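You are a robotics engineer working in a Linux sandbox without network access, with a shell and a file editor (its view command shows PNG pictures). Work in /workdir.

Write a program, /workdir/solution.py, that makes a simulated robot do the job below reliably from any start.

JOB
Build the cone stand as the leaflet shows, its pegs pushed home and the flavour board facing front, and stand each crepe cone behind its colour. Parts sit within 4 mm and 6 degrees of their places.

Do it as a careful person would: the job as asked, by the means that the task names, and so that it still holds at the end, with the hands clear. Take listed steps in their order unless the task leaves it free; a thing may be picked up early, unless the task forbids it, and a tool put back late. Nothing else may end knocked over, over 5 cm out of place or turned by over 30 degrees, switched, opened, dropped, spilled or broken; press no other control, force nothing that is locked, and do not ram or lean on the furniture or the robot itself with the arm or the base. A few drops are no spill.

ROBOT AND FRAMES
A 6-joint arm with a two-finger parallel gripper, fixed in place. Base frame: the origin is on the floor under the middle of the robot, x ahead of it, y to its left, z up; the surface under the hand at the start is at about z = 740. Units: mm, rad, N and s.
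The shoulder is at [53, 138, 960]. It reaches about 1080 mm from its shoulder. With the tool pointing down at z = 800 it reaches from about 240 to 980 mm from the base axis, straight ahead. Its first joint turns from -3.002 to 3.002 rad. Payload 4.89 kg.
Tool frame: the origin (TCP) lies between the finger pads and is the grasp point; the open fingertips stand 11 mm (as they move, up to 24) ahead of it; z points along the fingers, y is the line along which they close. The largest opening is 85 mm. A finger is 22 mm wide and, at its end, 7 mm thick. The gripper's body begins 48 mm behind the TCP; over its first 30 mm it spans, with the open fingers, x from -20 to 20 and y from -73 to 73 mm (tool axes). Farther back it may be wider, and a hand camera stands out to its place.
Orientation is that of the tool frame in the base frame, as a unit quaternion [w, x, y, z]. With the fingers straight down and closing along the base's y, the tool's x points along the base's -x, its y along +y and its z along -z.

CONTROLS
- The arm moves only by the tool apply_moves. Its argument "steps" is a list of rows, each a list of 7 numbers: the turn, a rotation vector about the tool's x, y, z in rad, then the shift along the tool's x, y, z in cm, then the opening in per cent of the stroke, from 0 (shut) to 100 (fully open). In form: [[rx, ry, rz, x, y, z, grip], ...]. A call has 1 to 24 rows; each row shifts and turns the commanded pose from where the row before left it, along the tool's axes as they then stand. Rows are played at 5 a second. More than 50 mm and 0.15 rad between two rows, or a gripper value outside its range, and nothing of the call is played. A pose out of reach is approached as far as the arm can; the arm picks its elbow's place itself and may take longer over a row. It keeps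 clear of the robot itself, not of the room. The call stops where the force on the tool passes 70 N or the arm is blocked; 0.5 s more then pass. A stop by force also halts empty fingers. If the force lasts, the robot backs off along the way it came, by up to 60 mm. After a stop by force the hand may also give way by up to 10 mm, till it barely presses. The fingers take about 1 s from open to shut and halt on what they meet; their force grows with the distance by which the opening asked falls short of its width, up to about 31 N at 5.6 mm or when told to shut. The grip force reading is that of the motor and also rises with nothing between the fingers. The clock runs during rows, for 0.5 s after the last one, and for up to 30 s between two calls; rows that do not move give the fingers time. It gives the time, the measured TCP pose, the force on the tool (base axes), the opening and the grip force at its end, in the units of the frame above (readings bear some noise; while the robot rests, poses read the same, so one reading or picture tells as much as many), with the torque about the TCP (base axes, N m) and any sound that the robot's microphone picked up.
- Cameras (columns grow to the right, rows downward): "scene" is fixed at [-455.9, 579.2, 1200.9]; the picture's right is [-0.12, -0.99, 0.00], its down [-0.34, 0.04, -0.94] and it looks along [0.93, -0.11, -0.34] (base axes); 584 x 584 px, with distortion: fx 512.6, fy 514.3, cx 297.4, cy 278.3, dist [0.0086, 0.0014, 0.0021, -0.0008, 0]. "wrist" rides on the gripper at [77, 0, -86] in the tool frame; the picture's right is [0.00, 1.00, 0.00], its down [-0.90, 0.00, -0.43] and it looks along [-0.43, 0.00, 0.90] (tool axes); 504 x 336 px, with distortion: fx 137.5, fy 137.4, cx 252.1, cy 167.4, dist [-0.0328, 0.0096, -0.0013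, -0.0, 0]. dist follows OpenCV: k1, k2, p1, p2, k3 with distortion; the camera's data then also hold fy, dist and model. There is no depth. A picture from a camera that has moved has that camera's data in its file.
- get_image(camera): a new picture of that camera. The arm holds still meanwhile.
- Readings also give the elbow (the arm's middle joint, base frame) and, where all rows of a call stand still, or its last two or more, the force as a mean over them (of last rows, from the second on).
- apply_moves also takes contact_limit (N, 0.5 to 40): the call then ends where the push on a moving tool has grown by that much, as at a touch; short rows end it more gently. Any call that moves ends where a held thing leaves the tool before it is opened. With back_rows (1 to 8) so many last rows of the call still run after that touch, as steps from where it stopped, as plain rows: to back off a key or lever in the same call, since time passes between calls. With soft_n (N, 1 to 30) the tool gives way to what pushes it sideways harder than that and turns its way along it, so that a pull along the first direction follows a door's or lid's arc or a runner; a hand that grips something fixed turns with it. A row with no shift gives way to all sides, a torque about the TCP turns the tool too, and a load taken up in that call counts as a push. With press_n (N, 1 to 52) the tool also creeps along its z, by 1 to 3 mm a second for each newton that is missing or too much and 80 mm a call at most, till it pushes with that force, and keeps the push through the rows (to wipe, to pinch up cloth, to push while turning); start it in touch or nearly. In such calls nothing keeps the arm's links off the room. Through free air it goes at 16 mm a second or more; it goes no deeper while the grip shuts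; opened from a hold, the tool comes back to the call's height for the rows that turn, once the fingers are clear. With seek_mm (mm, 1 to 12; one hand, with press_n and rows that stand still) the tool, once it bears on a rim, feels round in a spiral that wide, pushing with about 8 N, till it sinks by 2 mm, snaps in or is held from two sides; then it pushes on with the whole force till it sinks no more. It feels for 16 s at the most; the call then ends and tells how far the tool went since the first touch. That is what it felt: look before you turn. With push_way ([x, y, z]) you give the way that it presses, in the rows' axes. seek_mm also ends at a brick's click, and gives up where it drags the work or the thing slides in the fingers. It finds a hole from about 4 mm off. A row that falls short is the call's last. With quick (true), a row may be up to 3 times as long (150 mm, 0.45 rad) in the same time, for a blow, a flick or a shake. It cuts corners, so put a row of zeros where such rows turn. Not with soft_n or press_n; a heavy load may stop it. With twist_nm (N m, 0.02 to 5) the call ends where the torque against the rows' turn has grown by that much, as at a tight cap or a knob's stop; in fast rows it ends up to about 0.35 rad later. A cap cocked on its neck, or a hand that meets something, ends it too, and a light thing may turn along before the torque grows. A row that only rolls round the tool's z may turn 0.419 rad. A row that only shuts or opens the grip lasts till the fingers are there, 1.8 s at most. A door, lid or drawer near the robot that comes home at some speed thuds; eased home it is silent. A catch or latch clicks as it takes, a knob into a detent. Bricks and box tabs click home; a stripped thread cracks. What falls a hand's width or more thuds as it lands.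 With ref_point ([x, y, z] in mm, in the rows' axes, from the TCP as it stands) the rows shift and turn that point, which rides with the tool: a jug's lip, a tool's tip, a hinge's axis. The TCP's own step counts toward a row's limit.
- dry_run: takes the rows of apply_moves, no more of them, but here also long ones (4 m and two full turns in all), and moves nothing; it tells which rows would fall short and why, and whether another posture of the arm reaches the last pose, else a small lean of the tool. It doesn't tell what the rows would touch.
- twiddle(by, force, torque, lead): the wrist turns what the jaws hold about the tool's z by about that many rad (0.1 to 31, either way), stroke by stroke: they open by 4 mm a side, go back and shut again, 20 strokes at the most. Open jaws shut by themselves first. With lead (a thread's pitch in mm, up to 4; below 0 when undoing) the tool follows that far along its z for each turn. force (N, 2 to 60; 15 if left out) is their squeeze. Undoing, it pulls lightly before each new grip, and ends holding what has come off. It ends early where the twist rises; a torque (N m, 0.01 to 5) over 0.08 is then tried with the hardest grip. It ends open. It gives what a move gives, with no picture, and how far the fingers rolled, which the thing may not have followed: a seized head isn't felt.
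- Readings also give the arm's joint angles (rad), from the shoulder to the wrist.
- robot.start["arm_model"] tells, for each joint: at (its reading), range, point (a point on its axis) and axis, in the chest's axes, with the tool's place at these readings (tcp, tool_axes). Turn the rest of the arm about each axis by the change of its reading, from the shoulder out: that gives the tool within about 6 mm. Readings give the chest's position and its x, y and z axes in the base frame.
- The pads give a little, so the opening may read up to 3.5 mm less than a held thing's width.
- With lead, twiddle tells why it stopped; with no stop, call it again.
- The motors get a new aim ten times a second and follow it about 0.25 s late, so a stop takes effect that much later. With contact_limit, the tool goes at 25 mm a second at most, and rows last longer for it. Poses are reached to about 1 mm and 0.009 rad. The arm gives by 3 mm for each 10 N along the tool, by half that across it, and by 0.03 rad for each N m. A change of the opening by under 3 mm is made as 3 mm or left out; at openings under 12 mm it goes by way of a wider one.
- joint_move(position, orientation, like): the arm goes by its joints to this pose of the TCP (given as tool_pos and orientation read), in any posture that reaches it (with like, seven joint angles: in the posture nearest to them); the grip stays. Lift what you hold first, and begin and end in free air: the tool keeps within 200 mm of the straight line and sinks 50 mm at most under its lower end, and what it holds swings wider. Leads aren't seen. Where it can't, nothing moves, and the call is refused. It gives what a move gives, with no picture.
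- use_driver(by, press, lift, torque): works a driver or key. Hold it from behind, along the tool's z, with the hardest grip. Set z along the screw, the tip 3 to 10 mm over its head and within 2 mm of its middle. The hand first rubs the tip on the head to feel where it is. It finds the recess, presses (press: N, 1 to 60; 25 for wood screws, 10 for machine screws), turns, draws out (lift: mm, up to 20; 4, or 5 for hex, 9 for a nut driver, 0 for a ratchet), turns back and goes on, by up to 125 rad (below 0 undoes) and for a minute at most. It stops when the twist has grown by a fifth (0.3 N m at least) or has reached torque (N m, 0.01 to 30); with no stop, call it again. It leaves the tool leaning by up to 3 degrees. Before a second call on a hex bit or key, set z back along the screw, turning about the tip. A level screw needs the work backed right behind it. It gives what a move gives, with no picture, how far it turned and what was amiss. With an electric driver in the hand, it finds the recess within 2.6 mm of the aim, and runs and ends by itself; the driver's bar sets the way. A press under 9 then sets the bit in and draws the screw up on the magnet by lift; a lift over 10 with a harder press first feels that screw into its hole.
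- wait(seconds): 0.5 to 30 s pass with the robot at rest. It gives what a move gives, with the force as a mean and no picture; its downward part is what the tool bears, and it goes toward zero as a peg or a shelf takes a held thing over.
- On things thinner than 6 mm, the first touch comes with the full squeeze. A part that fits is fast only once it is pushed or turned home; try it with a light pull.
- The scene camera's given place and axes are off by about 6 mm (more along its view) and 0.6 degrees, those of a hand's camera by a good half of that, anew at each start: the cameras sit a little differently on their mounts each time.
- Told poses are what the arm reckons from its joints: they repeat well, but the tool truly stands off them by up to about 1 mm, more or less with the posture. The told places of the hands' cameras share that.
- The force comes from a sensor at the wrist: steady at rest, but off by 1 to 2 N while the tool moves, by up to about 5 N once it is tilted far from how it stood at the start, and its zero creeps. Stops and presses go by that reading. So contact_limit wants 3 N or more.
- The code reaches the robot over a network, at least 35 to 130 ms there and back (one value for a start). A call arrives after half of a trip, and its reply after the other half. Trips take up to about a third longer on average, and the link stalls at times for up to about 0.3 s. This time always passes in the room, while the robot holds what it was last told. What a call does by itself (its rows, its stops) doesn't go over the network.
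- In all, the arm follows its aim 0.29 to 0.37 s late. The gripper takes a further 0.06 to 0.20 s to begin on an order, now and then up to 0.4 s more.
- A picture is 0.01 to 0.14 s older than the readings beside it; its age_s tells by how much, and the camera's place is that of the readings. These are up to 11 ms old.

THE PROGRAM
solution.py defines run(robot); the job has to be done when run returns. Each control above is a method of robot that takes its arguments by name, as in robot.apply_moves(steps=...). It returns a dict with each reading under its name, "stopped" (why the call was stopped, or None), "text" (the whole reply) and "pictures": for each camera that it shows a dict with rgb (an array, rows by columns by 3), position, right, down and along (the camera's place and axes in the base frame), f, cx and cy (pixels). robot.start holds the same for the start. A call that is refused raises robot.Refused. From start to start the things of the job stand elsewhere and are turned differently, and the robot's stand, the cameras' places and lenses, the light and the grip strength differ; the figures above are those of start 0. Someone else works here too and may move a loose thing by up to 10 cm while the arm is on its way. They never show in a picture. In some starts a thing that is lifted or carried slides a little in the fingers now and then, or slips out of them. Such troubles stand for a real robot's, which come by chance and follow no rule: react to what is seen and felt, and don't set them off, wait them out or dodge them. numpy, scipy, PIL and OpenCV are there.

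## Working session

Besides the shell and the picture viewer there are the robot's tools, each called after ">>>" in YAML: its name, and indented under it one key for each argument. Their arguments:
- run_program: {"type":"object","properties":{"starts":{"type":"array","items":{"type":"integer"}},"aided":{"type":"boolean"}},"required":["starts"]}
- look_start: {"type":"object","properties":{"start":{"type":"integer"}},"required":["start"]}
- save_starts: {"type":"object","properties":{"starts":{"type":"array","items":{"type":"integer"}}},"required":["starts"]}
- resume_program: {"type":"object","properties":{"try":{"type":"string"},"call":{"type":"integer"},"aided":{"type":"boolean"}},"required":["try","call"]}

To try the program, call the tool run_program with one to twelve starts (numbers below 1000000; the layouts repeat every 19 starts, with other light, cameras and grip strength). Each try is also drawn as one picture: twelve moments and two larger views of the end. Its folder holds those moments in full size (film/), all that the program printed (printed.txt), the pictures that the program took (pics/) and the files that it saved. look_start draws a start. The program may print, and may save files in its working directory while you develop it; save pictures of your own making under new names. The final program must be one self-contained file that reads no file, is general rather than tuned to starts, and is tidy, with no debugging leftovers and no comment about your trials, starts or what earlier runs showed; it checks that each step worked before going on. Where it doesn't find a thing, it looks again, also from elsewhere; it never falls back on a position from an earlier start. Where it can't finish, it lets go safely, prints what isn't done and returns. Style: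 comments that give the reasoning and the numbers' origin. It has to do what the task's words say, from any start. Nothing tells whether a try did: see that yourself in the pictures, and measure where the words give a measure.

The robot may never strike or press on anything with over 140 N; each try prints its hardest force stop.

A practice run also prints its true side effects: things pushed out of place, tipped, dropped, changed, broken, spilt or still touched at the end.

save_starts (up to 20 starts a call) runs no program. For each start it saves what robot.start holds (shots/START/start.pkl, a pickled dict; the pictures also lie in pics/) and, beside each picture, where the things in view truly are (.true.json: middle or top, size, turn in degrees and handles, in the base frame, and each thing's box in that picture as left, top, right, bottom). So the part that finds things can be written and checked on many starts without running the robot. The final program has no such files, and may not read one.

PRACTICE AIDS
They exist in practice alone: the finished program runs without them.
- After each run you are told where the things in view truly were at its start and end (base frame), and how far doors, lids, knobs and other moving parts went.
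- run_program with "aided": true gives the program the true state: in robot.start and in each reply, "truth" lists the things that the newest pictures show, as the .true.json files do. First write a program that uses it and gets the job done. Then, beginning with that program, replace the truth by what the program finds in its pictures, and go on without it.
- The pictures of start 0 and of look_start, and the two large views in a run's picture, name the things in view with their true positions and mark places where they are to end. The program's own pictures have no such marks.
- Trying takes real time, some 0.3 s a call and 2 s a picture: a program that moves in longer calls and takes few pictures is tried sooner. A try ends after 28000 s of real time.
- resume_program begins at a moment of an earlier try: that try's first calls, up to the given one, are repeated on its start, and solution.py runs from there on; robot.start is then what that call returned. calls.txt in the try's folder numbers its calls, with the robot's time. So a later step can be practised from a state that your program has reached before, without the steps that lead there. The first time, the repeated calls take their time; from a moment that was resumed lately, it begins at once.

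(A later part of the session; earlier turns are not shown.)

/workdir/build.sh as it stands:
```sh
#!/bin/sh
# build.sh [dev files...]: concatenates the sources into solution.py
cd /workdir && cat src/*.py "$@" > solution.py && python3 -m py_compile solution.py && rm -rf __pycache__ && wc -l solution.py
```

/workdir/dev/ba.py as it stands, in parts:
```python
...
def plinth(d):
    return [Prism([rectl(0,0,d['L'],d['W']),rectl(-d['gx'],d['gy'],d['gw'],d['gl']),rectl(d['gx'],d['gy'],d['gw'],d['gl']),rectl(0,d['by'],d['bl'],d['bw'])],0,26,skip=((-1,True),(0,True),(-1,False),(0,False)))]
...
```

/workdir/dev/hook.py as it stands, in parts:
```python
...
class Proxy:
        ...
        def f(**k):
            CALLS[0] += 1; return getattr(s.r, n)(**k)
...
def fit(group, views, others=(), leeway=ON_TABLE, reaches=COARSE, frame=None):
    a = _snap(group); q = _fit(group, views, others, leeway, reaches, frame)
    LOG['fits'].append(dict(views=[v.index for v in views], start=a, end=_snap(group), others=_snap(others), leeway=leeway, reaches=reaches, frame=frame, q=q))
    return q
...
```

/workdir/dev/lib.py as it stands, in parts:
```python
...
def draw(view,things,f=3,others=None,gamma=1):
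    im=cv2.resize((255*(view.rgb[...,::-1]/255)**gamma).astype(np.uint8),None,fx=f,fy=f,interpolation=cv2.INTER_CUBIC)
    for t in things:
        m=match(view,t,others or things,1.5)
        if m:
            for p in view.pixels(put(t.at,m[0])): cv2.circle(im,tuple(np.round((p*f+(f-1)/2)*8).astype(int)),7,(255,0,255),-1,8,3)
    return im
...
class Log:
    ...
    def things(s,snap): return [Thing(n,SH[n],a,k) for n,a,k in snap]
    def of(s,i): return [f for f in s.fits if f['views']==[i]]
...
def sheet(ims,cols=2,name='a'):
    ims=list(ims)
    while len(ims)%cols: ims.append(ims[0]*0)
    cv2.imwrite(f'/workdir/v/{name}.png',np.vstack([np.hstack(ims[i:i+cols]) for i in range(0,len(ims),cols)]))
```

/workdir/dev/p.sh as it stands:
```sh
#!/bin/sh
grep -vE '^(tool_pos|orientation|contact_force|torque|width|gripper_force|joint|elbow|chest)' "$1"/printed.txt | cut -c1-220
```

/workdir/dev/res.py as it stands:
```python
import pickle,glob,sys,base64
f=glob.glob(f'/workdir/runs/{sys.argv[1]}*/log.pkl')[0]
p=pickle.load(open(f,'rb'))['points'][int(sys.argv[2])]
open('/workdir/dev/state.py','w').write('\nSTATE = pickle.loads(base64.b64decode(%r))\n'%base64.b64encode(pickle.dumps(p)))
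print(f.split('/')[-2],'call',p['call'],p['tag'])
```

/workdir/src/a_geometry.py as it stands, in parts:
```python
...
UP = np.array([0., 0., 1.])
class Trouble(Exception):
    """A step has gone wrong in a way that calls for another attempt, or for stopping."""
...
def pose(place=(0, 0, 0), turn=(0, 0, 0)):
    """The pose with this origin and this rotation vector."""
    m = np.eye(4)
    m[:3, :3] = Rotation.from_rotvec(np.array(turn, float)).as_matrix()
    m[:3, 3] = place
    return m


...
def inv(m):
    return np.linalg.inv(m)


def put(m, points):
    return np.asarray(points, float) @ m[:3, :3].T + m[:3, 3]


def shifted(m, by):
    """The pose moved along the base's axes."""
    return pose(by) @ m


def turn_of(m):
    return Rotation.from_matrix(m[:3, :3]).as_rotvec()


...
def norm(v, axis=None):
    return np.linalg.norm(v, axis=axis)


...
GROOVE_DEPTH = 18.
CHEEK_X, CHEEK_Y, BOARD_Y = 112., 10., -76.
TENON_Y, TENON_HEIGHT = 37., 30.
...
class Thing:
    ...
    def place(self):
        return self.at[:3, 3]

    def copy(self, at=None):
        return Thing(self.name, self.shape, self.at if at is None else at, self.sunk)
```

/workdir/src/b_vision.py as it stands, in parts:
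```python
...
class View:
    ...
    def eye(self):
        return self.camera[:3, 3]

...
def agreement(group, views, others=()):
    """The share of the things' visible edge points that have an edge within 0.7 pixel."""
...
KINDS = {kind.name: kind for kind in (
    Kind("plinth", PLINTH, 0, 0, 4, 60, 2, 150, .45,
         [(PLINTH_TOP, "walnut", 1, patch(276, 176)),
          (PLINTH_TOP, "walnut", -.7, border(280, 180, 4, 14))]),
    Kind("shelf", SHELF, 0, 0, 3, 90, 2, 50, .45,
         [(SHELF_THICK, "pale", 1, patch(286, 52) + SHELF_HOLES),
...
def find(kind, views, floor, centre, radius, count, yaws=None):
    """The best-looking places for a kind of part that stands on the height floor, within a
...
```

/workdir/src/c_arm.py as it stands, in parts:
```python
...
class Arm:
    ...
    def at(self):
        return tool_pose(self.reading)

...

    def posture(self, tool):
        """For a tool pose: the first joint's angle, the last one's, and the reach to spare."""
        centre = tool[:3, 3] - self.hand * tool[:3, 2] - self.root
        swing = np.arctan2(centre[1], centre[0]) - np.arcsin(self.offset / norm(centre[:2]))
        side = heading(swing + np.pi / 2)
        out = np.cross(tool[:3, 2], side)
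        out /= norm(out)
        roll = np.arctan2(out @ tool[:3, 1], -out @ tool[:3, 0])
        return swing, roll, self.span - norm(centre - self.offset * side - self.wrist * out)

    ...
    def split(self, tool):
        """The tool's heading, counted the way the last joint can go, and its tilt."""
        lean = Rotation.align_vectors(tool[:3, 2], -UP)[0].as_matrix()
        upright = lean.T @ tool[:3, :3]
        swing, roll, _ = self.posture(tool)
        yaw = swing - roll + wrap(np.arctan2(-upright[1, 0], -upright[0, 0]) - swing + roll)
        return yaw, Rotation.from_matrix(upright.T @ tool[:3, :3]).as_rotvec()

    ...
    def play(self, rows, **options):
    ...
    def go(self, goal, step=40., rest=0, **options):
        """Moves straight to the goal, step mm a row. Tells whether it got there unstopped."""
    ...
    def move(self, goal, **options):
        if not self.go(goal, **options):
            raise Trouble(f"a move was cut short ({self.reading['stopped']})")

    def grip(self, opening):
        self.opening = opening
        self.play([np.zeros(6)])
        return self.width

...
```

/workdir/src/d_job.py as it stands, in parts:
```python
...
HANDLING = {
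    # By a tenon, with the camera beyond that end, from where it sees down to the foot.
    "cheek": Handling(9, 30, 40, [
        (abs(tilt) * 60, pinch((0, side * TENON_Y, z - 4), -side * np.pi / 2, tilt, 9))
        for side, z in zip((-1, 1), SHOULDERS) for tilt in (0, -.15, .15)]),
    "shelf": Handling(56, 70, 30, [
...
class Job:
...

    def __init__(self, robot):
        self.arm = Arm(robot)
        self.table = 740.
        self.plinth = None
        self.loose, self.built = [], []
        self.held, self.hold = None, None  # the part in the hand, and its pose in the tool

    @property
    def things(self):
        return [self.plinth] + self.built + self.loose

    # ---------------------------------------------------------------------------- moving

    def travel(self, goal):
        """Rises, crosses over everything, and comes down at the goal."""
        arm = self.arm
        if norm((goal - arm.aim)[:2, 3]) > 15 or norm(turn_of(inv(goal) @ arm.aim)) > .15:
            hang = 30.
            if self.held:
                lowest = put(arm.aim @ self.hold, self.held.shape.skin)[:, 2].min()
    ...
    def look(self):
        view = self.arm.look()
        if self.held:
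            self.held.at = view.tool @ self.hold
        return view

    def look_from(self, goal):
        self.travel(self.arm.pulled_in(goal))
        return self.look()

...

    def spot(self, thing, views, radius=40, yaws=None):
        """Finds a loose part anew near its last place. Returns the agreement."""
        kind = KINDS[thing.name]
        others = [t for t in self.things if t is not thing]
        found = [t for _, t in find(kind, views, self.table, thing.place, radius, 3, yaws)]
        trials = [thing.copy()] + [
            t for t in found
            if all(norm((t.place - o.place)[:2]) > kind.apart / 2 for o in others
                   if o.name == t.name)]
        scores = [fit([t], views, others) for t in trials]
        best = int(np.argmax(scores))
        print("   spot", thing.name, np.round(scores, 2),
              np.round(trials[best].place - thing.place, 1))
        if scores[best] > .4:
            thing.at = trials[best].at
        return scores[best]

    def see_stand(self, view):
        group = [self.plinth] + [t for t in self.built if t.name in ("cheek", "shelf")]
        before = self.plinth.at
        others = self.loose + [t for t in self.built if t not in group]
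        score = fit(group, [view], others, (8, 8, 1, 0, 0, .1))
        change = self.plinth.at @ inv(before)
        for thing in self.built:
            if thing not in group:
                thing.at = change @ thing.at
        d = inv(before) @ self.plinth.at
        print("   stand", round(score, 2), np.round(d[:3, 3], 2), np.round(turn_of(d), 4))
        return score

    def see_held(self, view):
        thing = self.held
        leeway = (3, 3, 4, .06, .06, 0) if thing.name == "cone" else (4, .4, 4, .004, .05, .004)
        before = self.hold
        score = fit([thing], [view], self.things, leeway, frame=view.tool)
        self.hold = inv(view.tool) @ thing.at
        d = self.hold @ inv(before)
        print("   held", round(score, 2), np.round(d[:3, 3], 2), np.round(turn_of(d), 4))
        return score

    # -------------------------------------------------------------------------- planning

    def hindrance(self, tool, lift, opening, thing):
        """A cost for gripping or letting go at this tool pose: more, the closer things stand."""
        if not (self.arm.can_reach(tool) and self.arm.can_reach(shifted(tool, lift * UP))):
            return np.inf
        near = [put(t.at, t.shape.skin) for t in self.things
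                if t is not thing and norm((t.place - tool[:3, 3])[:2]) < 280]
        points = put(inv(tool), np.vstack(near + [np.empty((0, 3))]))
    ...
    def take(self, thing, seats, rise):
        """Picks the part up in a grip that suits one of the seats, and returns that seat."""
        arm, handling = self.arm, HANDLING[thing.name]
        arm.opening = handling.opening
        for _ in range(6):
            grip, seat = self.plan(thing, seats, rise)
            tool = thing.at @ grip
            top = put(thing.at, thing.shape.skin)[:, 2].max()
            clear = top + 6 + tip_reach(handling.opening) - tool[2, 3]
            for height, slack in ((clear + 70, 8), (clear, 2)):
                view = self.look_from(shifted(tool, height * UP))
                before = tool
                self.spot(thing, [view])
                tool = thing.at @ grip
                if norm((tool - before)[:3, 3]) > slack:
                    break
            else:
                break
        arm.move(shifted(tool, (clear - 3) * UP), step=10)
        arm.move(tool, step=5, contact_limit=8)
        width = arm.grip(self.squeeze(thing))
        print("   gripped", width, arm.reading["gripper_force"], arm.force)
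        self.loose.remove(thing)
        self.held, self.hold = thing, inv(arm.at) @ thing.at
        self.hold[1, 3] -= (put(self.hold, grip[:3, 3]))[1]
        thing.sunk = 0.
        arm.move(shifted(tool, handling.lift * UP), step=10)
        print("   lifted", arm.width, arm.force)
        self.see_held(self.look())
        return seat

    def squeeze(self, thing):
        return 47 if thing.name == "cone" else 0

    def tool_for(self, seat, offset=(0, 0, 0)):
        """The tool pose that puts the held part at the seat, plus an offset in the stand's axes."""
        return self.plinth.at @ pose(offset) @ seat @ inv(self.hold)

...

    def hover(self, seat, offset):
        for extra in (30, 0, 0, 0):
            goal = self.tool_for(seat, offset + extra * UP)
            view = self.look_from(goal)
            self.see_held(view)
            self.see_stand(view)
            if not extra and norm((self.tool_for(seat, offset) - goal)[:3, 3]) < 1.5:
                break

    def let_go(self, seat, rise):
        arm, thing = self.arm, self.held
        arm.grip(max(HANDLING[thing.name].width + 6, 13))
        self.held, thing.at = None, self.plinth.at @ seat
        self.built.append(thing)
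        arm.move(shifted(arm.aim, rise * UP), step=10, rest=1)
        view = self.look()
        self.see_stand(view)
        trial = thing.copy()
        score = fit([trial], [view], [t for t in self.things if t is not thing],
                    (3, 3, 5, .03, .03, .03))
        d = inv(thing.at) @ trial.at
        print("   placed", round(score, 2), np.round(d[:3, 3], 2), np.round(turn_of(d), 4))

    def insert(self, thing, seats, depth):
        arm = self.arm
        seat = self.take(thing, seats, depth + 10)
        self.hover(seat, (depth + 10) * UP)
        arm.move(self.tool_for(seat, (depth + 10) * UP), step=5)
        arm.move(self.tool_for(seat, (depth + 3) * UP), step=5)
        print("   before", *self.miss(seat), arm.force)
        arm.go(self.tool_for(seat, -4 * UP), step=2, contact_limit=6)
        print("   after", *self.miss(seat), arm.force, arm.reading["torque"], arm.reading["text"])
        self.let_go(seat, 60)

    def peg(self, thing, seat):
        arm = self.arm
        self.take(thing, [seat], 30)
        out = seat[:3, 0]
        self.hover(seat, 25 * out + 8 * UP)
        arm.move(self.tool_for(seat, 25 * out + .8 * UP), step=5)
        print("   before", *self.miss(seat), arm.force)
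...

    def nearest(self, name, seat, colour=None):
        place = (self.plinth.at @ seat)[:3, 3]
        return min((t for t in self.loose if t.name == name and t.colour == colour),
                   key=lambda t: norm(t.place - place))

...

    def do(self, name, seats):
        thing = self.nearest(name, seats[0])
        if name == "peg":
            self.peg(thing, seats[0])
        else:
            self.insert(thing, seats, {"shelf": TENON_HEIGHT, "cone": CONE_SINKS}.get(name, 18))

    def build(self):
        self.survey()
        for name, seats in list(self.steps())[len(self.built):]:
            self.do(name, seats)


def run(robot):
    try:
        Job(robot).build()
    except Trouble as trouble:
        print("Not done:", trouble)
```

View /workdir/v/a.png

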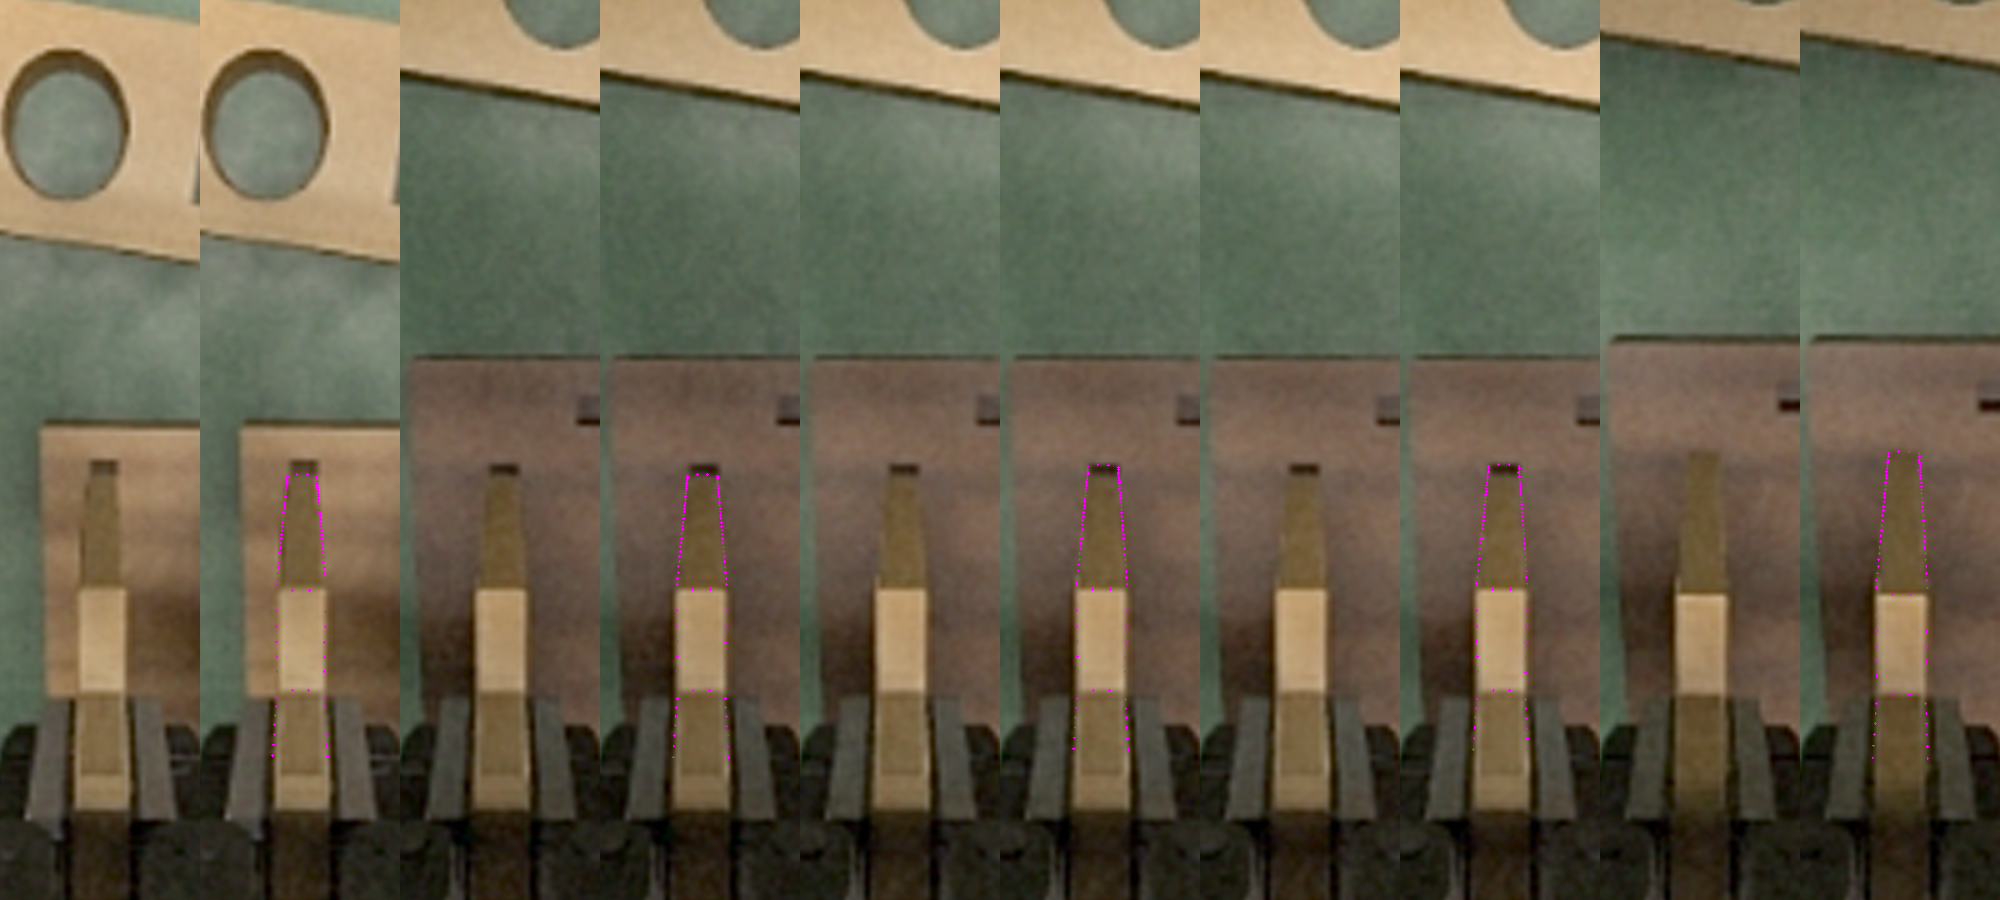

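```bash
cd /workdir && python3 - <<'E'
s=open('src/c_arm.py').read()
s=s.replace('''    def grip(self, opening):''','''    def by(self, motion, **options):
        """Moves the tool from where it stands by a motion given in the base frame."""
        self.aim = self.at
        return self.go(motion @ self.aim, **options)

    def centre(self, point, target):
        """Brings a point that rides on the tool to within 0.2 mm of the plumb line through the
        target. Steps under 1 mm are not followed, so each correction is made as a small hop."""
        for _ in range(5):
            miss = target - put(self.at, point)
            if norm(miss[:2]) < .2 and abs(miss[2]) < 1:
                break
            hop = np.array([miss + 4 * UP, 0 * UP, -4 * UP, 0 * UP]) @ self.at[:3, :3] / 10
            self.play(np.c_[0 * hop, hop])
        self.aim = self.at

    def grip(self, opening):''')
s=s.replace('''    def posture(self, tool):''','''    @property
    def torque(self):
        return np.array(self.reading["torque"])

    def posture(self, tool):''')
open('src/c_arm.py','w').write(s)

s=open('src/d_job.py').read()
a=s.index('    def spot(self'); b=s.index('    # -------------------------------------------------------------------------- planning')
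s=s[:a]+'''    def spot(self, thing, views, radius=40, yaws=None):
        """Finds a loose part anew near its last place. Returns the agreement."""
        kind = KINDS[thing.name]
        others = [t for t in self.things if t is not thing]
        found = [t for _, t in find(kind, views, self.table, thing.place, radius, 3, yaws)]
        trials = [thing.copy()] + [
            t for t in found
            if all(norm((t.place - o.place)[:2]) > kind.apart / 2 for o in others
                   if o.name == t.name)]
        scores = [fit([t], views, others) for t in trials]
        best = int(np.argmax(np.array(scores) - .04 * (np.arange(len(scores)) > 0)))
        print("   spot", thing.name, np.round(scores, 2),
              np.round(trials[best].place - thing.place, 1))
        if scores[best] > .4:
            thing.at = trials[best].at
        return scores[best]

    def see_stand(self, view):
        group = [self.plinth] + [t for t in self.built if t.name in ("cheek", "shelf")]
        before = self.plinth.at
        others = self.loose + [t for t in self.built if t not in group] + [self.held] * bool(self.held)
        score = fit(group, [view], others, (8, 8, 1, 0, 0, .1))
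        change = self.plinth.at @ inv(before)
        for thing in self.built:
            if thing not in group:
                thing.at = change @ thing.at
        d = inv(before) @ self.plinth.at
        print("   stand", round(score, 2), np.round(d[:3, 3], 2), np.round(turn_of(d), 4))
        return score

    def square(self):
        """Flat pads leave a held part no offset along, and no turn but about, the closing line."""
        if self.held.name != "cone":
            across = self.hold[:3, np.argmax(abs(self.hold[1, :3]))]
            skew = Rotation.align_vectors([0, np.sign(across[1]), 0], across)[0].as_rotvec()
            self.hold = pose(turn=skew) @ self.hold
            self.hold[1, 3] = 0

    def see_held(self, view):
        thing = self.held
        leeway = (3, 3, 4, .06, .06, 0) if thing.name == "cone" else (4, .4, 4, .002, .04, .002)
        before = self.hold
        self.square()
        thing.at = view.tool @ self.hold
        score = fit([thing], [view], self.things, leeway, frame=view.tool)
        self.hold = inv(view.tool) @ thing.at
        d = self.hold @ inv(before)
        print("   held", round(score, 2), np.round(d[:3, 3], 2), np.round(turn_of(d), 4), self.hold[:3, 3])
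        return score

'''+s[b:]
s=s.replace('''            for height, slack in ((clear + 70, 8), (clear, 2)):
                view = self.look_from(shifted(tool, height * UP))
''','''            aside = self.side_view(thing)
            for height, slack in ((clear + 70, 8), (clear + .4 * norm(aside), 2)):
                view = self.look_from(shifted(tool, height * UP + aside))
''')
s=s.replace('''        arm.move(shifted(tool, (clear - 3) * UP), step=10)
        arm.move(tool''','''        arm.move(shifted(tool, clear * UP), step=20)
        arm.move(tool''')
s=s.replace('''        self.hold[1, 3] -= (put(self.hold, grip[:3, 3]))[1]
''','''        self.square()
''')
s=s.replace('''    def squeeze(self''','''    def side_view(self, thing):
        """A shift of the hand from which an upright plate shows its face, not just its edge."""
        if thing.name == "board":
            return -50 * thing.at[:3, 1]
        if thing.name == "cheek":
            side = sum(put(inv(thing.at), t.place)[0] for t in self.loose if t.name == "cheek")
            return np.copysign(55, -side) * thing.at[:3, 0]
        return np.zeros(3)

    def squeeze(self''')
a=s.index('    def hover(self'); b=s.index('    def nearest(')
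s=s[:a]+'''    def hover(self, seat, offset):
        for extra in (50, 0, 0, 0):
            goal = self.tool_for(seat, offset + extra * UP)
            view = self.look_from(goal)
            self.see_held(view)
            self.see_stand(view)
            if not extra and norm((self.tool_for(seat, offset) - goal)[:3, 3]) < 1.5:
                break

    def let_go(self, seat, rise, aside=np.zeros(3)):
        arm, thing = self.arm, self.held
        arm.grip(max(HANDLING[thing.name].width + 6, 13))
        self.held, thing.at = None, self.plinth.at @ seat
        self.built.append(thing)
        arm.move(shifted(arm.aim, rise * UP), step=10)
        arm.move(shifted(arm.aim, self.plinth.at[:3, :3] @ aside), rest=1)
        view = self.look()
        self.see_stand(view)
        trial = thing.copy()
        score = fit([trial], [view], [t for t in self.things if t is not thing],
                    (3, 3, 5, .03, .03, .03))
        d = inv(thing.at) @ trial.at
        print("   placed", round(score, 2), np.round(d[:3, 3], 2), np.round(turn_of(d), 4))

    def poke(self, motion, limit=4):
        """Makes a small move slowly. Tells whether the held part met nothing on it: a part
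        that is blocked far from the pads turns in them before the force stops the move."""
        arm = self.arm
        torque = arm.torque
        free = arm.by(motion, step=1.5, contact_limit=limit)
        twist = (arm.torque - torque) @ arm.at[:3, 1]
        print("   poke", free, round(twist, 2), arm.force, arm.torque - torque)
        return free and abs(twist) < .12

    def lead_in(self, seat, end, across, depth, shy, aside):
        """Sets a long part into its groove or onto its tenons, one end first."""
        arm = self.arm
        if put(self.hold, end)[0] < put(self.hold, -end)[0]:
            end = -end
        along = end / norm(end)
        slant = pose(end, 4 / norm(end) * np.cross(UP, along)) @ pose(-end)
        first, second = iter((0, .7, -.7, 1.4, -1.4)), iter((0, .7, -.7, 1.4, -1.4))
        side, slide = next(first), next(second)
        while True:
            self.hover(seat, (depth + 12) * UP + aside)
            stand = self.plinth.at @ seat
            start = stand @ pose(side * across - shy * along + (depth + 3) * UP) @ slant
            arm.move(shifted(start @ inv(self.hold), 6 * UP), step=10)
            arm.centre(put(self.hold, end), put(start, end))
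            print("   centred", put(inv(stand) @ arm.at @ self.hold, end) - end, *self.miss(seat))
            if not self.poke(pose(-8 * UP)):
                side = next(first)
            else:
                lead = slide * along + (1.2 * along if shy else -side * across) + side * across
                arm.by(stand @ pose(lead + (depth - 5) * UP) @ slant @ inv(arm.at @ self.hold), step=2)
                if self.poke(stand @ pose(lead + (depth - 7) * UP) @ inv(arm.at @ self.hold)):
                    break
                slide = next(second)
            arm.by(pose(14 * UP), step=4)
        print("   in", *self.miss(seat))
        arm.by(stand @ pose(side * across + (depth - 9) * UP) @ inv(arm.at @ self.hold), step=2)
        self.poke(pose(-(depth - 5) * UP), 6)
        print("   after", *self.miss(seat), arm.force, arm.torque)

    def peg(self, thing, seat):
        arm = self.arm
        self.take(thing, [seat], 30)
        out = seat[:3, 0]
        self.hover(seat, 25 * out + 8 * UP)
        arm.move(self.tool_for(seat, 25 * out + .8 * UP), step=5)
        print("   before", *self.miss(seat), arm.force)
        arm.go(self.tool_for(seat, -4 * out + .8 * UP), step=2, contact_limit=8)
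        print("   after", *self.miss(seat), arm.force, arm.reading["torque"], arm.reading["stopped"])
        self.let_go(seat, 40)

'''+s[b:]
a=s.index('    def do(self'); b=s.index('    def build(')
s=s[:a]+'''    def do(self, name, seats):
        thing = self.nearest(name, seats[0])
        X, Y = np.eye(3)[:2]
        if name == "peg":
            self.peg(thing, seats[0])
        elif name == "cheek":
            seat = self.take(thing, seats, 30)
            inward = -np.sign(seat[0, 3]) * X
            self.lead_in(seat, 70 * Y, X, GROOVE_DEPTH, 3, 16 * inward)
            self.let_go(seat, 60, 90 * inward)
        elif name == "shelf":
            seat = self.take(thing, seats, 50)
            outward = np.sign(seat[1, 3]) * Y
            self.lead_in(seat, CHEEK_X * X, X, TENON_HEIGHT, 0, 55 * outward)
            self.let_go(seat, 80)
        else:
            raise Trouble("stop")

'''+s[b:]
open('src/d_job.py','w').write(s)
E
./build.sh dev/hook.py
```

```text
1268 solution.py
```

>>> run_program:
  starts: [4]
  aided: true

```text
start 4: the program ran to its end; ended at 183 s after 107 calls; force stops 0; side effects: stand cheek is still touched; picture: runs/009_start4/film.png
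truly, at the start (base frame, mm): stand plinth middle [530.0, 400.0, 753.0], turned -40.0 degrees; stand cheek middle [345.0, 584.0, 825.0], turned -55.0 degrees; stand cheek middle [377.0, 538.0, 825.0], turned -55.0 degrees; cone shelf middle [283.0, 376.0, 746.0], turned -62.0 degrees; locking peg middle [144.0, 510.0, 748.0], turned 62.0 degrees; locking peg middle [649.0, -23.0, 748.0], turned 87.0 degrees; red crepe cone middle [789.0, 188.0, 814.0], turned -32.0 degrees; yellow crepe cone middle [811.0, 84.0, 814.0], turned -32.0 degrees; brown crepe cone middle [686.0, 162.0, 814.0], turned -32.0 degrees; cone shelf middle [535.0, 146.0, 746.0], turned 133.0 degrees; locking peg middle [187.0, 562.0, 748.0], turned 137.0 degrees; locking peg middle [568.0, 9.0, 748.0], turned -43.0 degrees; red crepe cone middle [851.0, 148.0, 814.0], turned -32.0 degrees; yellow crepe cone middle [748.0, 123.0, 814.0], turned -32.0 degrees; brown crepe cone middle [726.0, 227.0, 814.0], turned -32.0 degrees; flavour board middle [276.0, 666.0, 773.0], turned 14.0 degrees
truly, at the end (base frame, mm): stand plinth middle [530.0, 400.0, 753.0], turned -40.0 degrees; stand cheek middle [345.0, 584.0, 825.0], turned -55.0 degrees; stand cheek middle [622.0, 338.0, 850.0], turned -39.0 degrees; cone shelf middle [283.0, 376.0, 746.0], turned -62.0 degrees; locking peg middle [649.0, -23.0, 748.0], turned 87.0 degrees; red crepe cone middle [789.0, 188.0, 814.0], turned -32.0 degrees; yellow crepe cone middle [811.0, 84.0, 814.0], turned -32.0 degrees; brown crepe cone middle [686.0, 162.0, 814.0], turned -32.0 degrees; cone shelf middle [535.0, 146.0, 746.0], turned 133.0 degrees; locking peg middle [568.0, 9.0, 748.0], turned -43.0 degrees; red crepe cone middle [851.0, 148.0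, 814.0], turned -32.0 degrees; yellow crepe cone middle [748.0, 123.0, 814.0], turned -32.0 degrees; brown crepe cone middle [726.0, 227.0, 814.0], turned -32.0 degrees; flavour board middle [276.0, 666.0, 773.0], turned 14.0 degrees; cone holder middle [768.0, 155.0, 780.0], turned -32.0 degrees; leaflet middle [700.0, 538.0, 873.0], turned -45.0 degrees
 2.914 21.075] [-0.012  2.817 24.763] [ 0.053 -0.    -0.001]
   poke False -0.04 [ 0.  -0.2  0.5] [0.06 0.01 0.01]
  #16 t=118   held 0.72 [ 0.34 -0.09 -0.68] [ 0.  0. -0.] [-31.704   0.289 109.893]
   stand 0.94 [-0.13  0.38  0.02] [ 0.  0. -0.]
  #17 t=120   held 0.75 [-0.06  0.03  0.09] [-0.    -0.001  0.   ] [-31.863   0.329 109.954]
   stand 0.91 [-0.06 -0.24  0.09] [0. 0. 0.]
   centred [ 0.666  3.531 20.681] [ 0.712  3.428 24.473] [ 0.054  0.001 -0.001]
   poke False -0.05 [-0.4 -0.1  0.9] [-0.02 -0.1   0.  ]
  #18 t=138   held 0.73 [ 0.09 -0.04 -0.17] [ 0.    -0.002 -0.   ] [-32.002   0.289 109.714]
   stand 0.98 [ 0.03 -0.08 -0.29] [0.    0.    0.002]
  #19 t=140   held 0.64 [-0.24  0.05  0.43] [-0.     0.004  0.   ] [-31.809   0.351 110.271]
   stand 0.94 [0.12 0.01 0.17] [ 0.     0.    -0.001]
   centred [-0.805  2.978 20.909] [-0.708  2.882 24.573] [ 0.052  0.002 -0.001]
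   poke False -0.06 [ 0.2 -0.4  0.5] [ 0.04 -0.05  0.01]
  #20 t=156   held 0.75 [ 0.25 -0.07 -0.53] [ 0.    -0.001 -0.   ] [-31.708   0.262 109.699]
   stand 0.98 [-0.09  0.27  0.04] [0. 0. 0.]
  #21 t=158   held 0.61 [-0.1   0.05  0.22] [-0.     0.001  0.   ] [-31.751   0.317 109.934]
   stand 0.92 [ 0.35 -0.12 -0.02] [ 0.  0. -0.]
   centred [ 1.375  2.166 21.083] [ 1.518  2.083 24.485] [ 0.049  0.001 -0.002]
   poke False 0.06 [ 0.   0.1 -0.4] [-0.09 -0.01  0.03]
  #22 t=176   held 0.8 [ 0.1  -0.01 -0.22] [-0. -0. -0.] [-31.679   0.306 109.71 ]
   stand 0.96 [-0.19 -0.12 -0.25] [0.    0.    0.002]
  #23 t=178   held 0.74 [-0.34  0.07  0.62] [-0.     0.002  0.   ] [-31.826   0.386 110.382]
   stand 0.94 [-0.23 -0.13  0.26] [ 0.     0.    -0.002]
   centred [-1.542  3.08  20.843] [-1.856  2.962 24.894] [0.058 0.001 0.005]
   poke False -0.03 [0.  0.1 0.8] [ 0.03 -0.01  0.01]
Traceback (most recent call last):
  File "solution.py", line 1264, in run
    try: _run(Proxy(robot))
         ~~~~^^^^^^^^^^^^^^
  File "solution.py", line 1205, in run
    Job(robot).build()
    ~~~~~~~~~~~~~~~~^^
  File "solution.py", line 1200, in build
    self.do(name, seats)
    ~~~~~~~^^^^^^^^^^^^^
  File "solution.py", line 1248, in do
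    checkpoint(self, name); return _do(self, name, *a)
                                   ~~~^^^^^^^^^^^^^^^^
  File "solution.py", line 1187, in do
    self.lead_in(seat, 70 * Y, X, GROOVE_DEPTH, 3, 16 * inward)
    ~~~~~~~~~~~~^^^^^^^^^^^^^^^^^^^^^^^^^^^^^^^^^^^^^^^^^^^^^^^
  File "solution.py", line 1139, in lead_in
    side = next(first)
StopIteration

cpu 25
```

```bash
cd /workdir && dev/p.sh runs/009_start4 | head -150
```

```text
  #0 t=5  #1 t=9  #2 t=13  #3 t=17  #4 t=20  #5 t=25  #6 t=30  #7 t=36  #8 t=42  #9 t=48  #10 t=55calibration [0.67, 0.96]

== point 0 cheek call 36
   plan cheek 0.4
  #11 t=83   spot cheek [0.76 0.28] [1.4 0.6 0. ]
  #12 t=85   spot cheek [0.77] [-0.4 -0.1  0. ]
   gripped 8.9 30.4 [-0.6 -0.1  0.4]
   lifted 8.9 [-0.2 -0.2 -1.4]
  #13 t=95   held 0.97 [0.1  0.38 0.49] [-0.    -0.003  0.   ] [-38.23    0.388 111.99 ]
  #14 t=102   held 0.78 [ 0.66 -0.02 -2.17] [-0.     0.021  0.   ] [-35.231   0.37  110.594]
   stand 0.88 [-0.45  0.21 -0.19] [0.    0.    0.003]
  #15 t=104   held 0.65 [ 0.27  0.03 -0.91] [-0.     0.026  0.   ] [-32.079   0.409 110.567]
   stand 0.94 [ 0.22 -0.38 -0.23] [ 0.     0.    -0.003]
   centred [-0.062  2.914 21.075] [-0.012  2.817 24.763] [ 0.053 -0.    -0.001]
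   poke False -0.04 [ 0.  -0.2  0.5] [0.06 0.01 0.01]
  #16 t=118   held 0.72 [ 0.34 -0.09 -0.68] [ 0.  0. -0.] [-31.704   0.289 109.893]
   stand 0.94 [-0.13  0.38  0.02] [ 0.  0. -0.]
  #17 t=120   held 0.75 [-0.06  0.03  0.09] [-0.    -0.001  0.   ] [-31.863   0.329 109.954]
   stand 0.91 [-0.06 -0.24  0.09] [0. 0. 0.]
   centred [ 0.666  3.531 20.681] [ 0.712  3.428 24.473] [ 0.054  0.001 -0.001]
   poke False -0.05 [-0.4 -0.1  0.9] [-0.02 -0.1   0.  ]
  #18 t=138   held 0.73 [ 0.09 -0.04 -0.17] [ 0.    -0.002 -0.   ] [-32.002   0.289 109.714]
   stand 0.98 [ 0.03 -0.08 -0.29] [0.    0.    0.002]
  #19 t=140   held 0.64 [-0.24  0.05  0.43] [-0.     0.004  0.   ] [-31.809   0.351 110.271]
   stand 0.94 [0.12 0.01 0.17] [ 0.     0.    -0.001]
   centred [-0.805  2.978 20.909] [-0.708  2.882 24.573] [ 0.052  0.002 -0.001]
   poke False -0.06 [ 0.2 -0.4  0.5] [ 0.04 -0.05  0.01]
  #20 t=156   held 0.75 [ 0.25 -0.07 -0.53] [ 0.    -0.001 -0.   ] [-31.708   0.262 109.699]
   stand 0.98 [-0.09  0.27  0.04] [0. 0. 0.]
  #21 t=158   held 0.61 [-0.1   0.05  0.22] [-0.     0.001  0.   ] [-31.751   0.317 109.934]
   stand 0.92 [ 0.35 -0.12 -0.02] [ 0.  0. -0.]
   centred [ 1.375  2.166 21.083] [ 1.518  2.083 24.485] [ 0.049  0.001 -0.002]
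   poke False 0.06 [ 0.   0.1 -0.4] [-0.09 -0.01  0.03]
  #22 t=176   held 0.8 [ 0.1  -0.01 -0.22] [-0. -0. -0.] [-31.679   0.306 109.71 ]
   stand 0.96 [-0.19 -0.12 -0.25] [0.    0.    0.002]
  #23 t=178   held 0.74 [-0.34  0.07  0.62] [-0.     0.002  0.   ] [-31.826   0.386 110.382]
   stand 0.94 [-0.23 -0.13  0.26] [ 0.     0.    -0.002]
   centred [-1.542  3.08  20.843] [-1.856  2.962 24.894] [0.058 0.001 0.005]
   poke False -0.03 [0.  0.1 0.8] [ 0.03 -0.01  0.01]
Traceback (most recent call last):
  File "solution.py", line 1264, in run
    try: _run(Proxy(robot))
         ~~~~^^^^^^^^^^^^^^
  File "solution.py", line 1205, in run
    Job(robot).build()
    ~~~~~~~~~~~~~~~~^^
  File "solution.py", line 1200, in build
    self.do(name, seats)
    ~~~~~~~^^^^^^^^^^^^^
  File "solution.py", line 1248, in do
    checkpoint(self, name); return _do(self, name, *a)
                                   ~~~^^^^^^^^^^^^^^^^
  File "solution.py", line 1187, in do
    self.lead_in(seat, 70 * Y, X, GROOVE_DEPTH, 3, 16 * inward)
    ~~~~~~~~~~~~^^^^^^^^^^^^^^^^^^^^^^^^^^^^^^^^^^^^^^^^^^^^^^^
  File "solution.py", line 1139, in lead_in
    side = next(first)
StopIteration

cpu 25
```

```bash
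cd /workdir && cat > dev/zoom.py <<'E'
exec(open('/workdir/dev/lib.py').read())
L=Log(sys.argv[1]); x0,x1,y0,y1=map(int,sys.argv[2].split(',')); F=int(sys.argv[3])
ims=[]
for i in map(int,sys.argv[4:]):
    v=L.view(i); f=[x for x in L.of(i) if x['frame'] is not None] or L.of(i)[-1:]; t=L.things(f[0]['end'])
    ims+= [draw(v,k,F,t+L.things(f[0]['others']),gamma=.7)[y0*F:y1*F,x0*F:x1*F] for k in ([],t)]
sheet(ims,min(len(ims),max(2,2*(1000//((x1-x0)*F)))))
E
python3 dev/zoom.py 009 227,277,50,200 5 13 14 15 21
```

```text
(no output)
```

View /workdir/v/a.png

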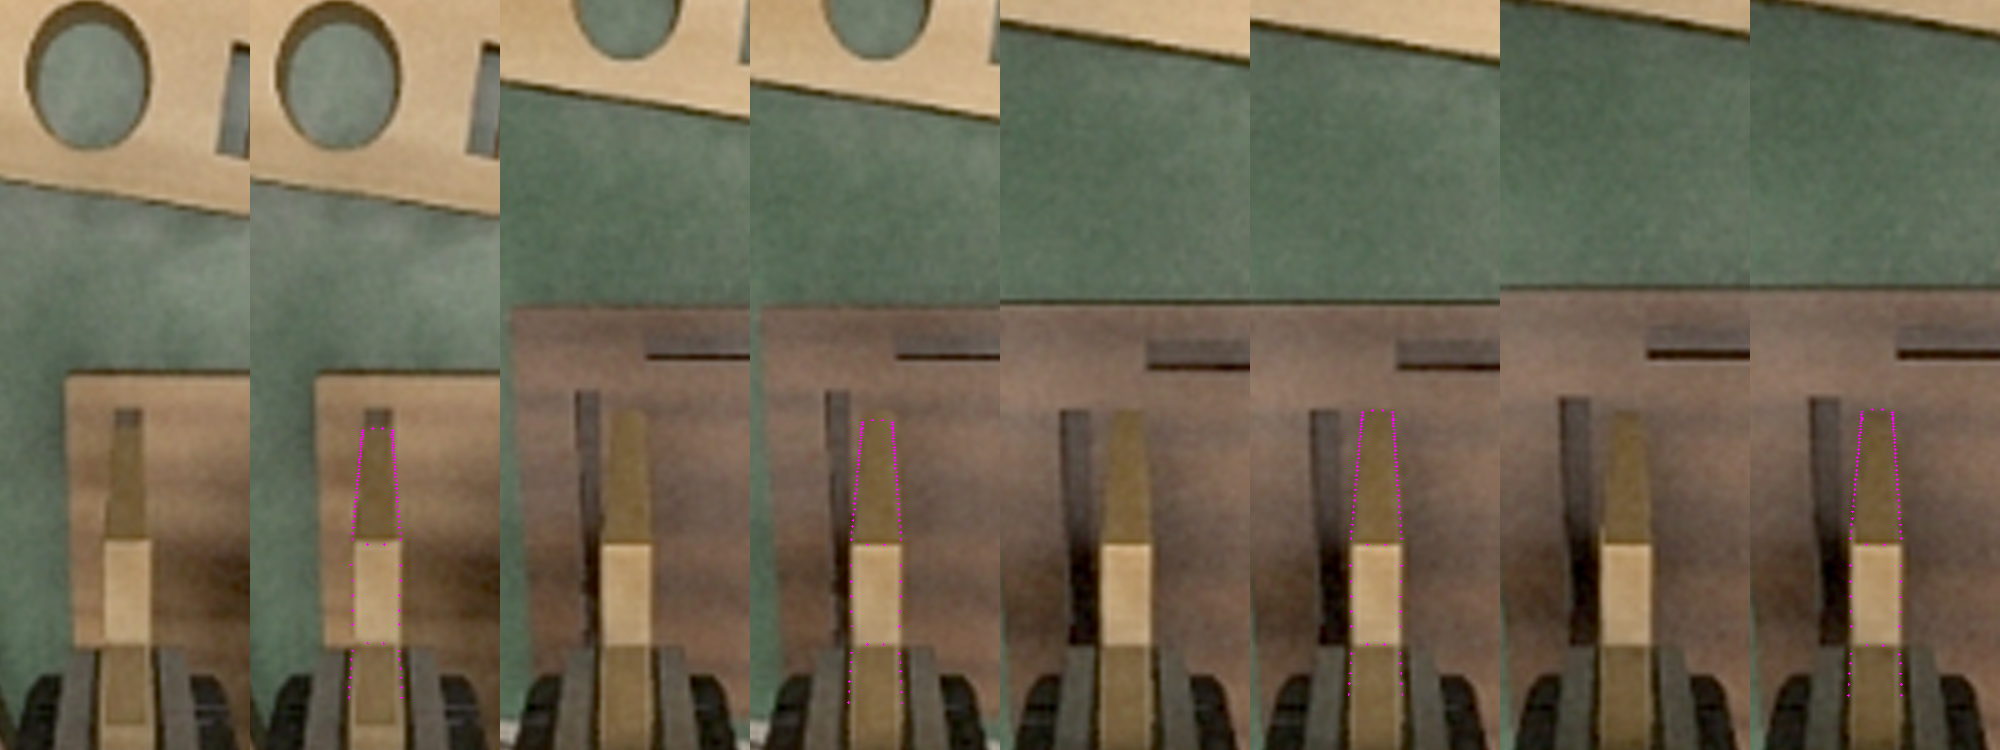

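```bash
cd /workdir && python3 - <<'E'
s=open('src/d_job.py').read()
s=s.replace('''        torque = arm.torque
        free = arm.by(motion, step=1.5, contact_limit=limit)
''','''        torque, z = arm.torque, arm.at[2, 3]
        free = arm.by(motion, step=1.5, contact_limit=limit)
''').replace('''print("   poke", free, round(twist, 2), arm.force, arm.torque - torque)''','''print("   poke", free, round(arm.at[2, 3] - z, 1), round(twist, 2), arm.force, arm.torque - torque, arm.reading["stopped"])''')
open('src/d_job.py','w').write(s)
E
python3 dev/res.py 009 0; ./build.sh dev/hook.py dev/state.py; sed -n 50,75p runs/009_start4/calls.txt | tr '\n' ';'
```

```text
009_start4 call 36 cheek
1270 solution.py
50 102.0 s apply_moves;51 102.2 s get_image;52 104.0 s apply_moves;53 104.1 s get_image;54 105.5 s apply_moves;55 107.1 s apply_moves;56 108.7 s apply_moves;57 111.0 s apply_moves;58 112.7 s apply_moves;59 114.7 s apply_moves;60 116.0 s apply_moves;61 118.0 s apply_moves;62 118.1 s get_image;63 119.8 s apply_moves;64 120.0 s get_image;65 121.3 s apply_moves;66 122.9 s apply_moves;67 124.5 s apply_moves;68 126.2 s apply_moves;69 127.8 s apply_moves;70 129.4 s apply_moves;71 131.4 s apply_moves;72 133.2 s apply_moves;73 135.3 s apply_moves;74 136.5 s apply_moves;75 138.5 s apply_moves;
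```

>>> resume_program:
  try: "009_start4"
  call: 36
  aided: true

```text
start 4: the program ran to its end; ended at 172 s after 77 calls; force stops 0; side effects: stand cheek is still touched; picture: runs/010_start4/film.png
truly, at the start (base frame, mm): stand plinth middle [530.0, 400.0, 753.0], turned -40.0 degrees; stand cheek middle [345.0, 584.0, 825.0], turned -55.0 degrees; stand cheek middle [377.0, 538.0, 825.0], turned -55.0 degrees; cone shelf middle [283.0, 376.0, 746.0], turned -62.0 degrees; locking peg middle [144.0, 510.0, 748.0], turned 62.0 degrees; locking peg middle [649.0, -23.0, 748.0], turned 87.0 degrees; red crepe cone middle [789.0, 188.0, 814.0], turned -32.0 degrees; yellow crepe cone middle [811.0, 84.0, 814.0], turned -32.0 degrees; brown crepe cone middle [686.0, 162.0, 814.0], turned -32.0 degrees; cone shelf middle [535.0, 146.0, 746.0], turned 133.0 degrees; locking peg middle [187.0, 562.0, 748.0], turned 137.0 degrees; locking peg middle [568.0, 9.0, 748.0], turned -43.0 degrees; red crepe cone middle [851.0, 148.0, 814.0], turned -32.0 degrees; yellow crepe cone middle [748.0, 123.0, 814.0], turned -32.0 degrees; brown crepe cone middle [726.0, 227.0, 814.0], turned -32.0 degrees; flavour board middle [276.0, 666.0, 773.0], turned 14.0 degrees
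truly, at the end (base frame, mm): stand plinth middle [530.0, 400.0, 753.0], turned -40.0 degrees; stand cheek middle [345.0, 584.0, 825.0], turned -55.0 degrees; stand cheek middle [623.0, 338.0, 844.0], turned -39.0 degrees; cone shelf middle [283.0, 376.0, 746.0], turned -62.0 degrees; locking peg middle [649.0, -23.0, 748.0], turned 87.0 degrees; red crepe cone middle [789.0, 188.0, 814.0], turned -32.0 degrees; yellow crepe cone middle [811.0, 84.0, 814.0], turned -32.0 degrees; brown crepe cone middle [686.0, 162.0, 814.0], turned -32.0 degrees; cone shelf middle [535.0, 146.0, 746.0], turned 133.0 degrees; locking peg middle [568.0, 9.0, 748.0], turned -43.0 degrees; red crepe cone middle [851.0, 148.0, 814.0], turned -32.0 degrees; yellow crepe cone middle [748.0, 123.0, 814.0], turned -32.0 degrees; brown crepe cone middle [726.0, 227.0, 814.0], turned -32.0 degrees; flavour board middle [276.0, 666.0, 773.0], turned 14.0 degrees; cone holder middle [768.0, 155.0, 780.0], turned -32.0 degrees; leaflet middle [700.0, 538.0, 873.0], turned -45.0 degrees
row's line, as far along as the tool got
  #7 t=122   held 0.78 [ 0.32  0.01 -0.48] [-0.    -0.004  0.   ] [-31.702   0.323 109.405]
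   stand 0.99 [-0.28 -0.   -0.1 ] [0.    0.    0.001]
  #8 t=124   held 0.7 [-0.35  0.04  0.56] [0.    0.003 0.   ] [-31.736   0.355 110.055]
   stand 0.96 [ 0.34 -0.07  0.27] [ 0.     0.    -0.001]
   centred [-0.287  3.121 20.894] [-0.334  3.015 24.752] [ 0.055 -0.001  0.001]
   poke False -5.6 -0.15 [0.4 0.1 1.1] [ 0.1  -0.11  0.01] stopped in row 6: the force on the tool changed by as much as was asked; the commanded pose now lies on the row's line, as far along as the tool got
  #9 t=143   held 0.76 [ 0.13 -0.08 -0.27] [ 0.    -0.001 -0.   ] [-31.694   0.258 109.76 ]
   stand 0.95 [-0.28  0.23 -0.38] [0.    0.    0.001]
  #10 t=145   held 0.6 [-0.26  0.08  0.47] [-0.     0.002  0.   ] [-31.727   0.356 110.297]
   stand 0.93 [ 0.21 -0.55  0.19] [ 0.     0.    -0.001]
   centred [ 1.238  3.096 21.259] [ 1.352  2.983 25.221] [ 0.057 -0.    -0.002]
   poke False -5.7 -0.14 [-1.2  0.1  0.4] [ 0.17 -0.02 -0.01] stopped in row 6: the force on the tool changed by as much as was asked; the commanded pose now lies on the row's line, as far along as the tool got
  #11 t=159   held 0.79 [ 0.19 -0.04 -0.44] [-0.    -0.001 -0.   ] [-31.682   0.333 109.819]
   stand 0.98 [0.08 0.22 0.2 ] [ 0.     0.    -0.002]
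  #12 t=160   held 0.65 [-0.2   0.05  0.16] [0.    0.003 0.   ] [-31.57    0.377 110.072]
   stand 0.95 [-0.02  0.17 -0.12] [0.    0.    0.002]
   centred [-1.528  2.92  20.918] [-1.666  2.817 24.711] [ 0.054 -0.002  0.002]
   poke False -5.5 -0.0 [ 0.2 -0.1  0.8] [-0.03 -0.04 -0.02] stopped in row 6: the force on the tool changed by as much as was asked; the commanded pose now lies on the row's line, as far along as the tool got
Traceback (most recent call last):
  File "solution.py", line 1264, in run
    try: _run(Proxy(robot))
         ~~~~^^^^^^^^^^^^^^
  File "solution.py", line 1205, in run
    Job(robot).build()
    ~~~~~~~~~~~~~~~~^^
  File "solution.py", line 1200, in build
    self.do(name, seats)
    ~~~~~~~^^^^^^^^^^^^^
  File "solution.py", line 1248, in do
    checkpoint(self, name); return _do(self, name, *a)
                                   ~~~^^^^^^^^^^^^^^^^
  File "solution.py", line 1187, in do
    self.lead_in(seat, 70 * Y, X, GROOVE_DEPTH, 3, 16 * inward)
    ~~~~~~~~~~~~^^^^^^^^^^^^^^^^^^^^^^^^^^^^^^^^^^^^^^^^^^^^^^^
  File "solution.py", line 1139, in lead_in
    side = next(first)
StopIteration

cpu 2
```

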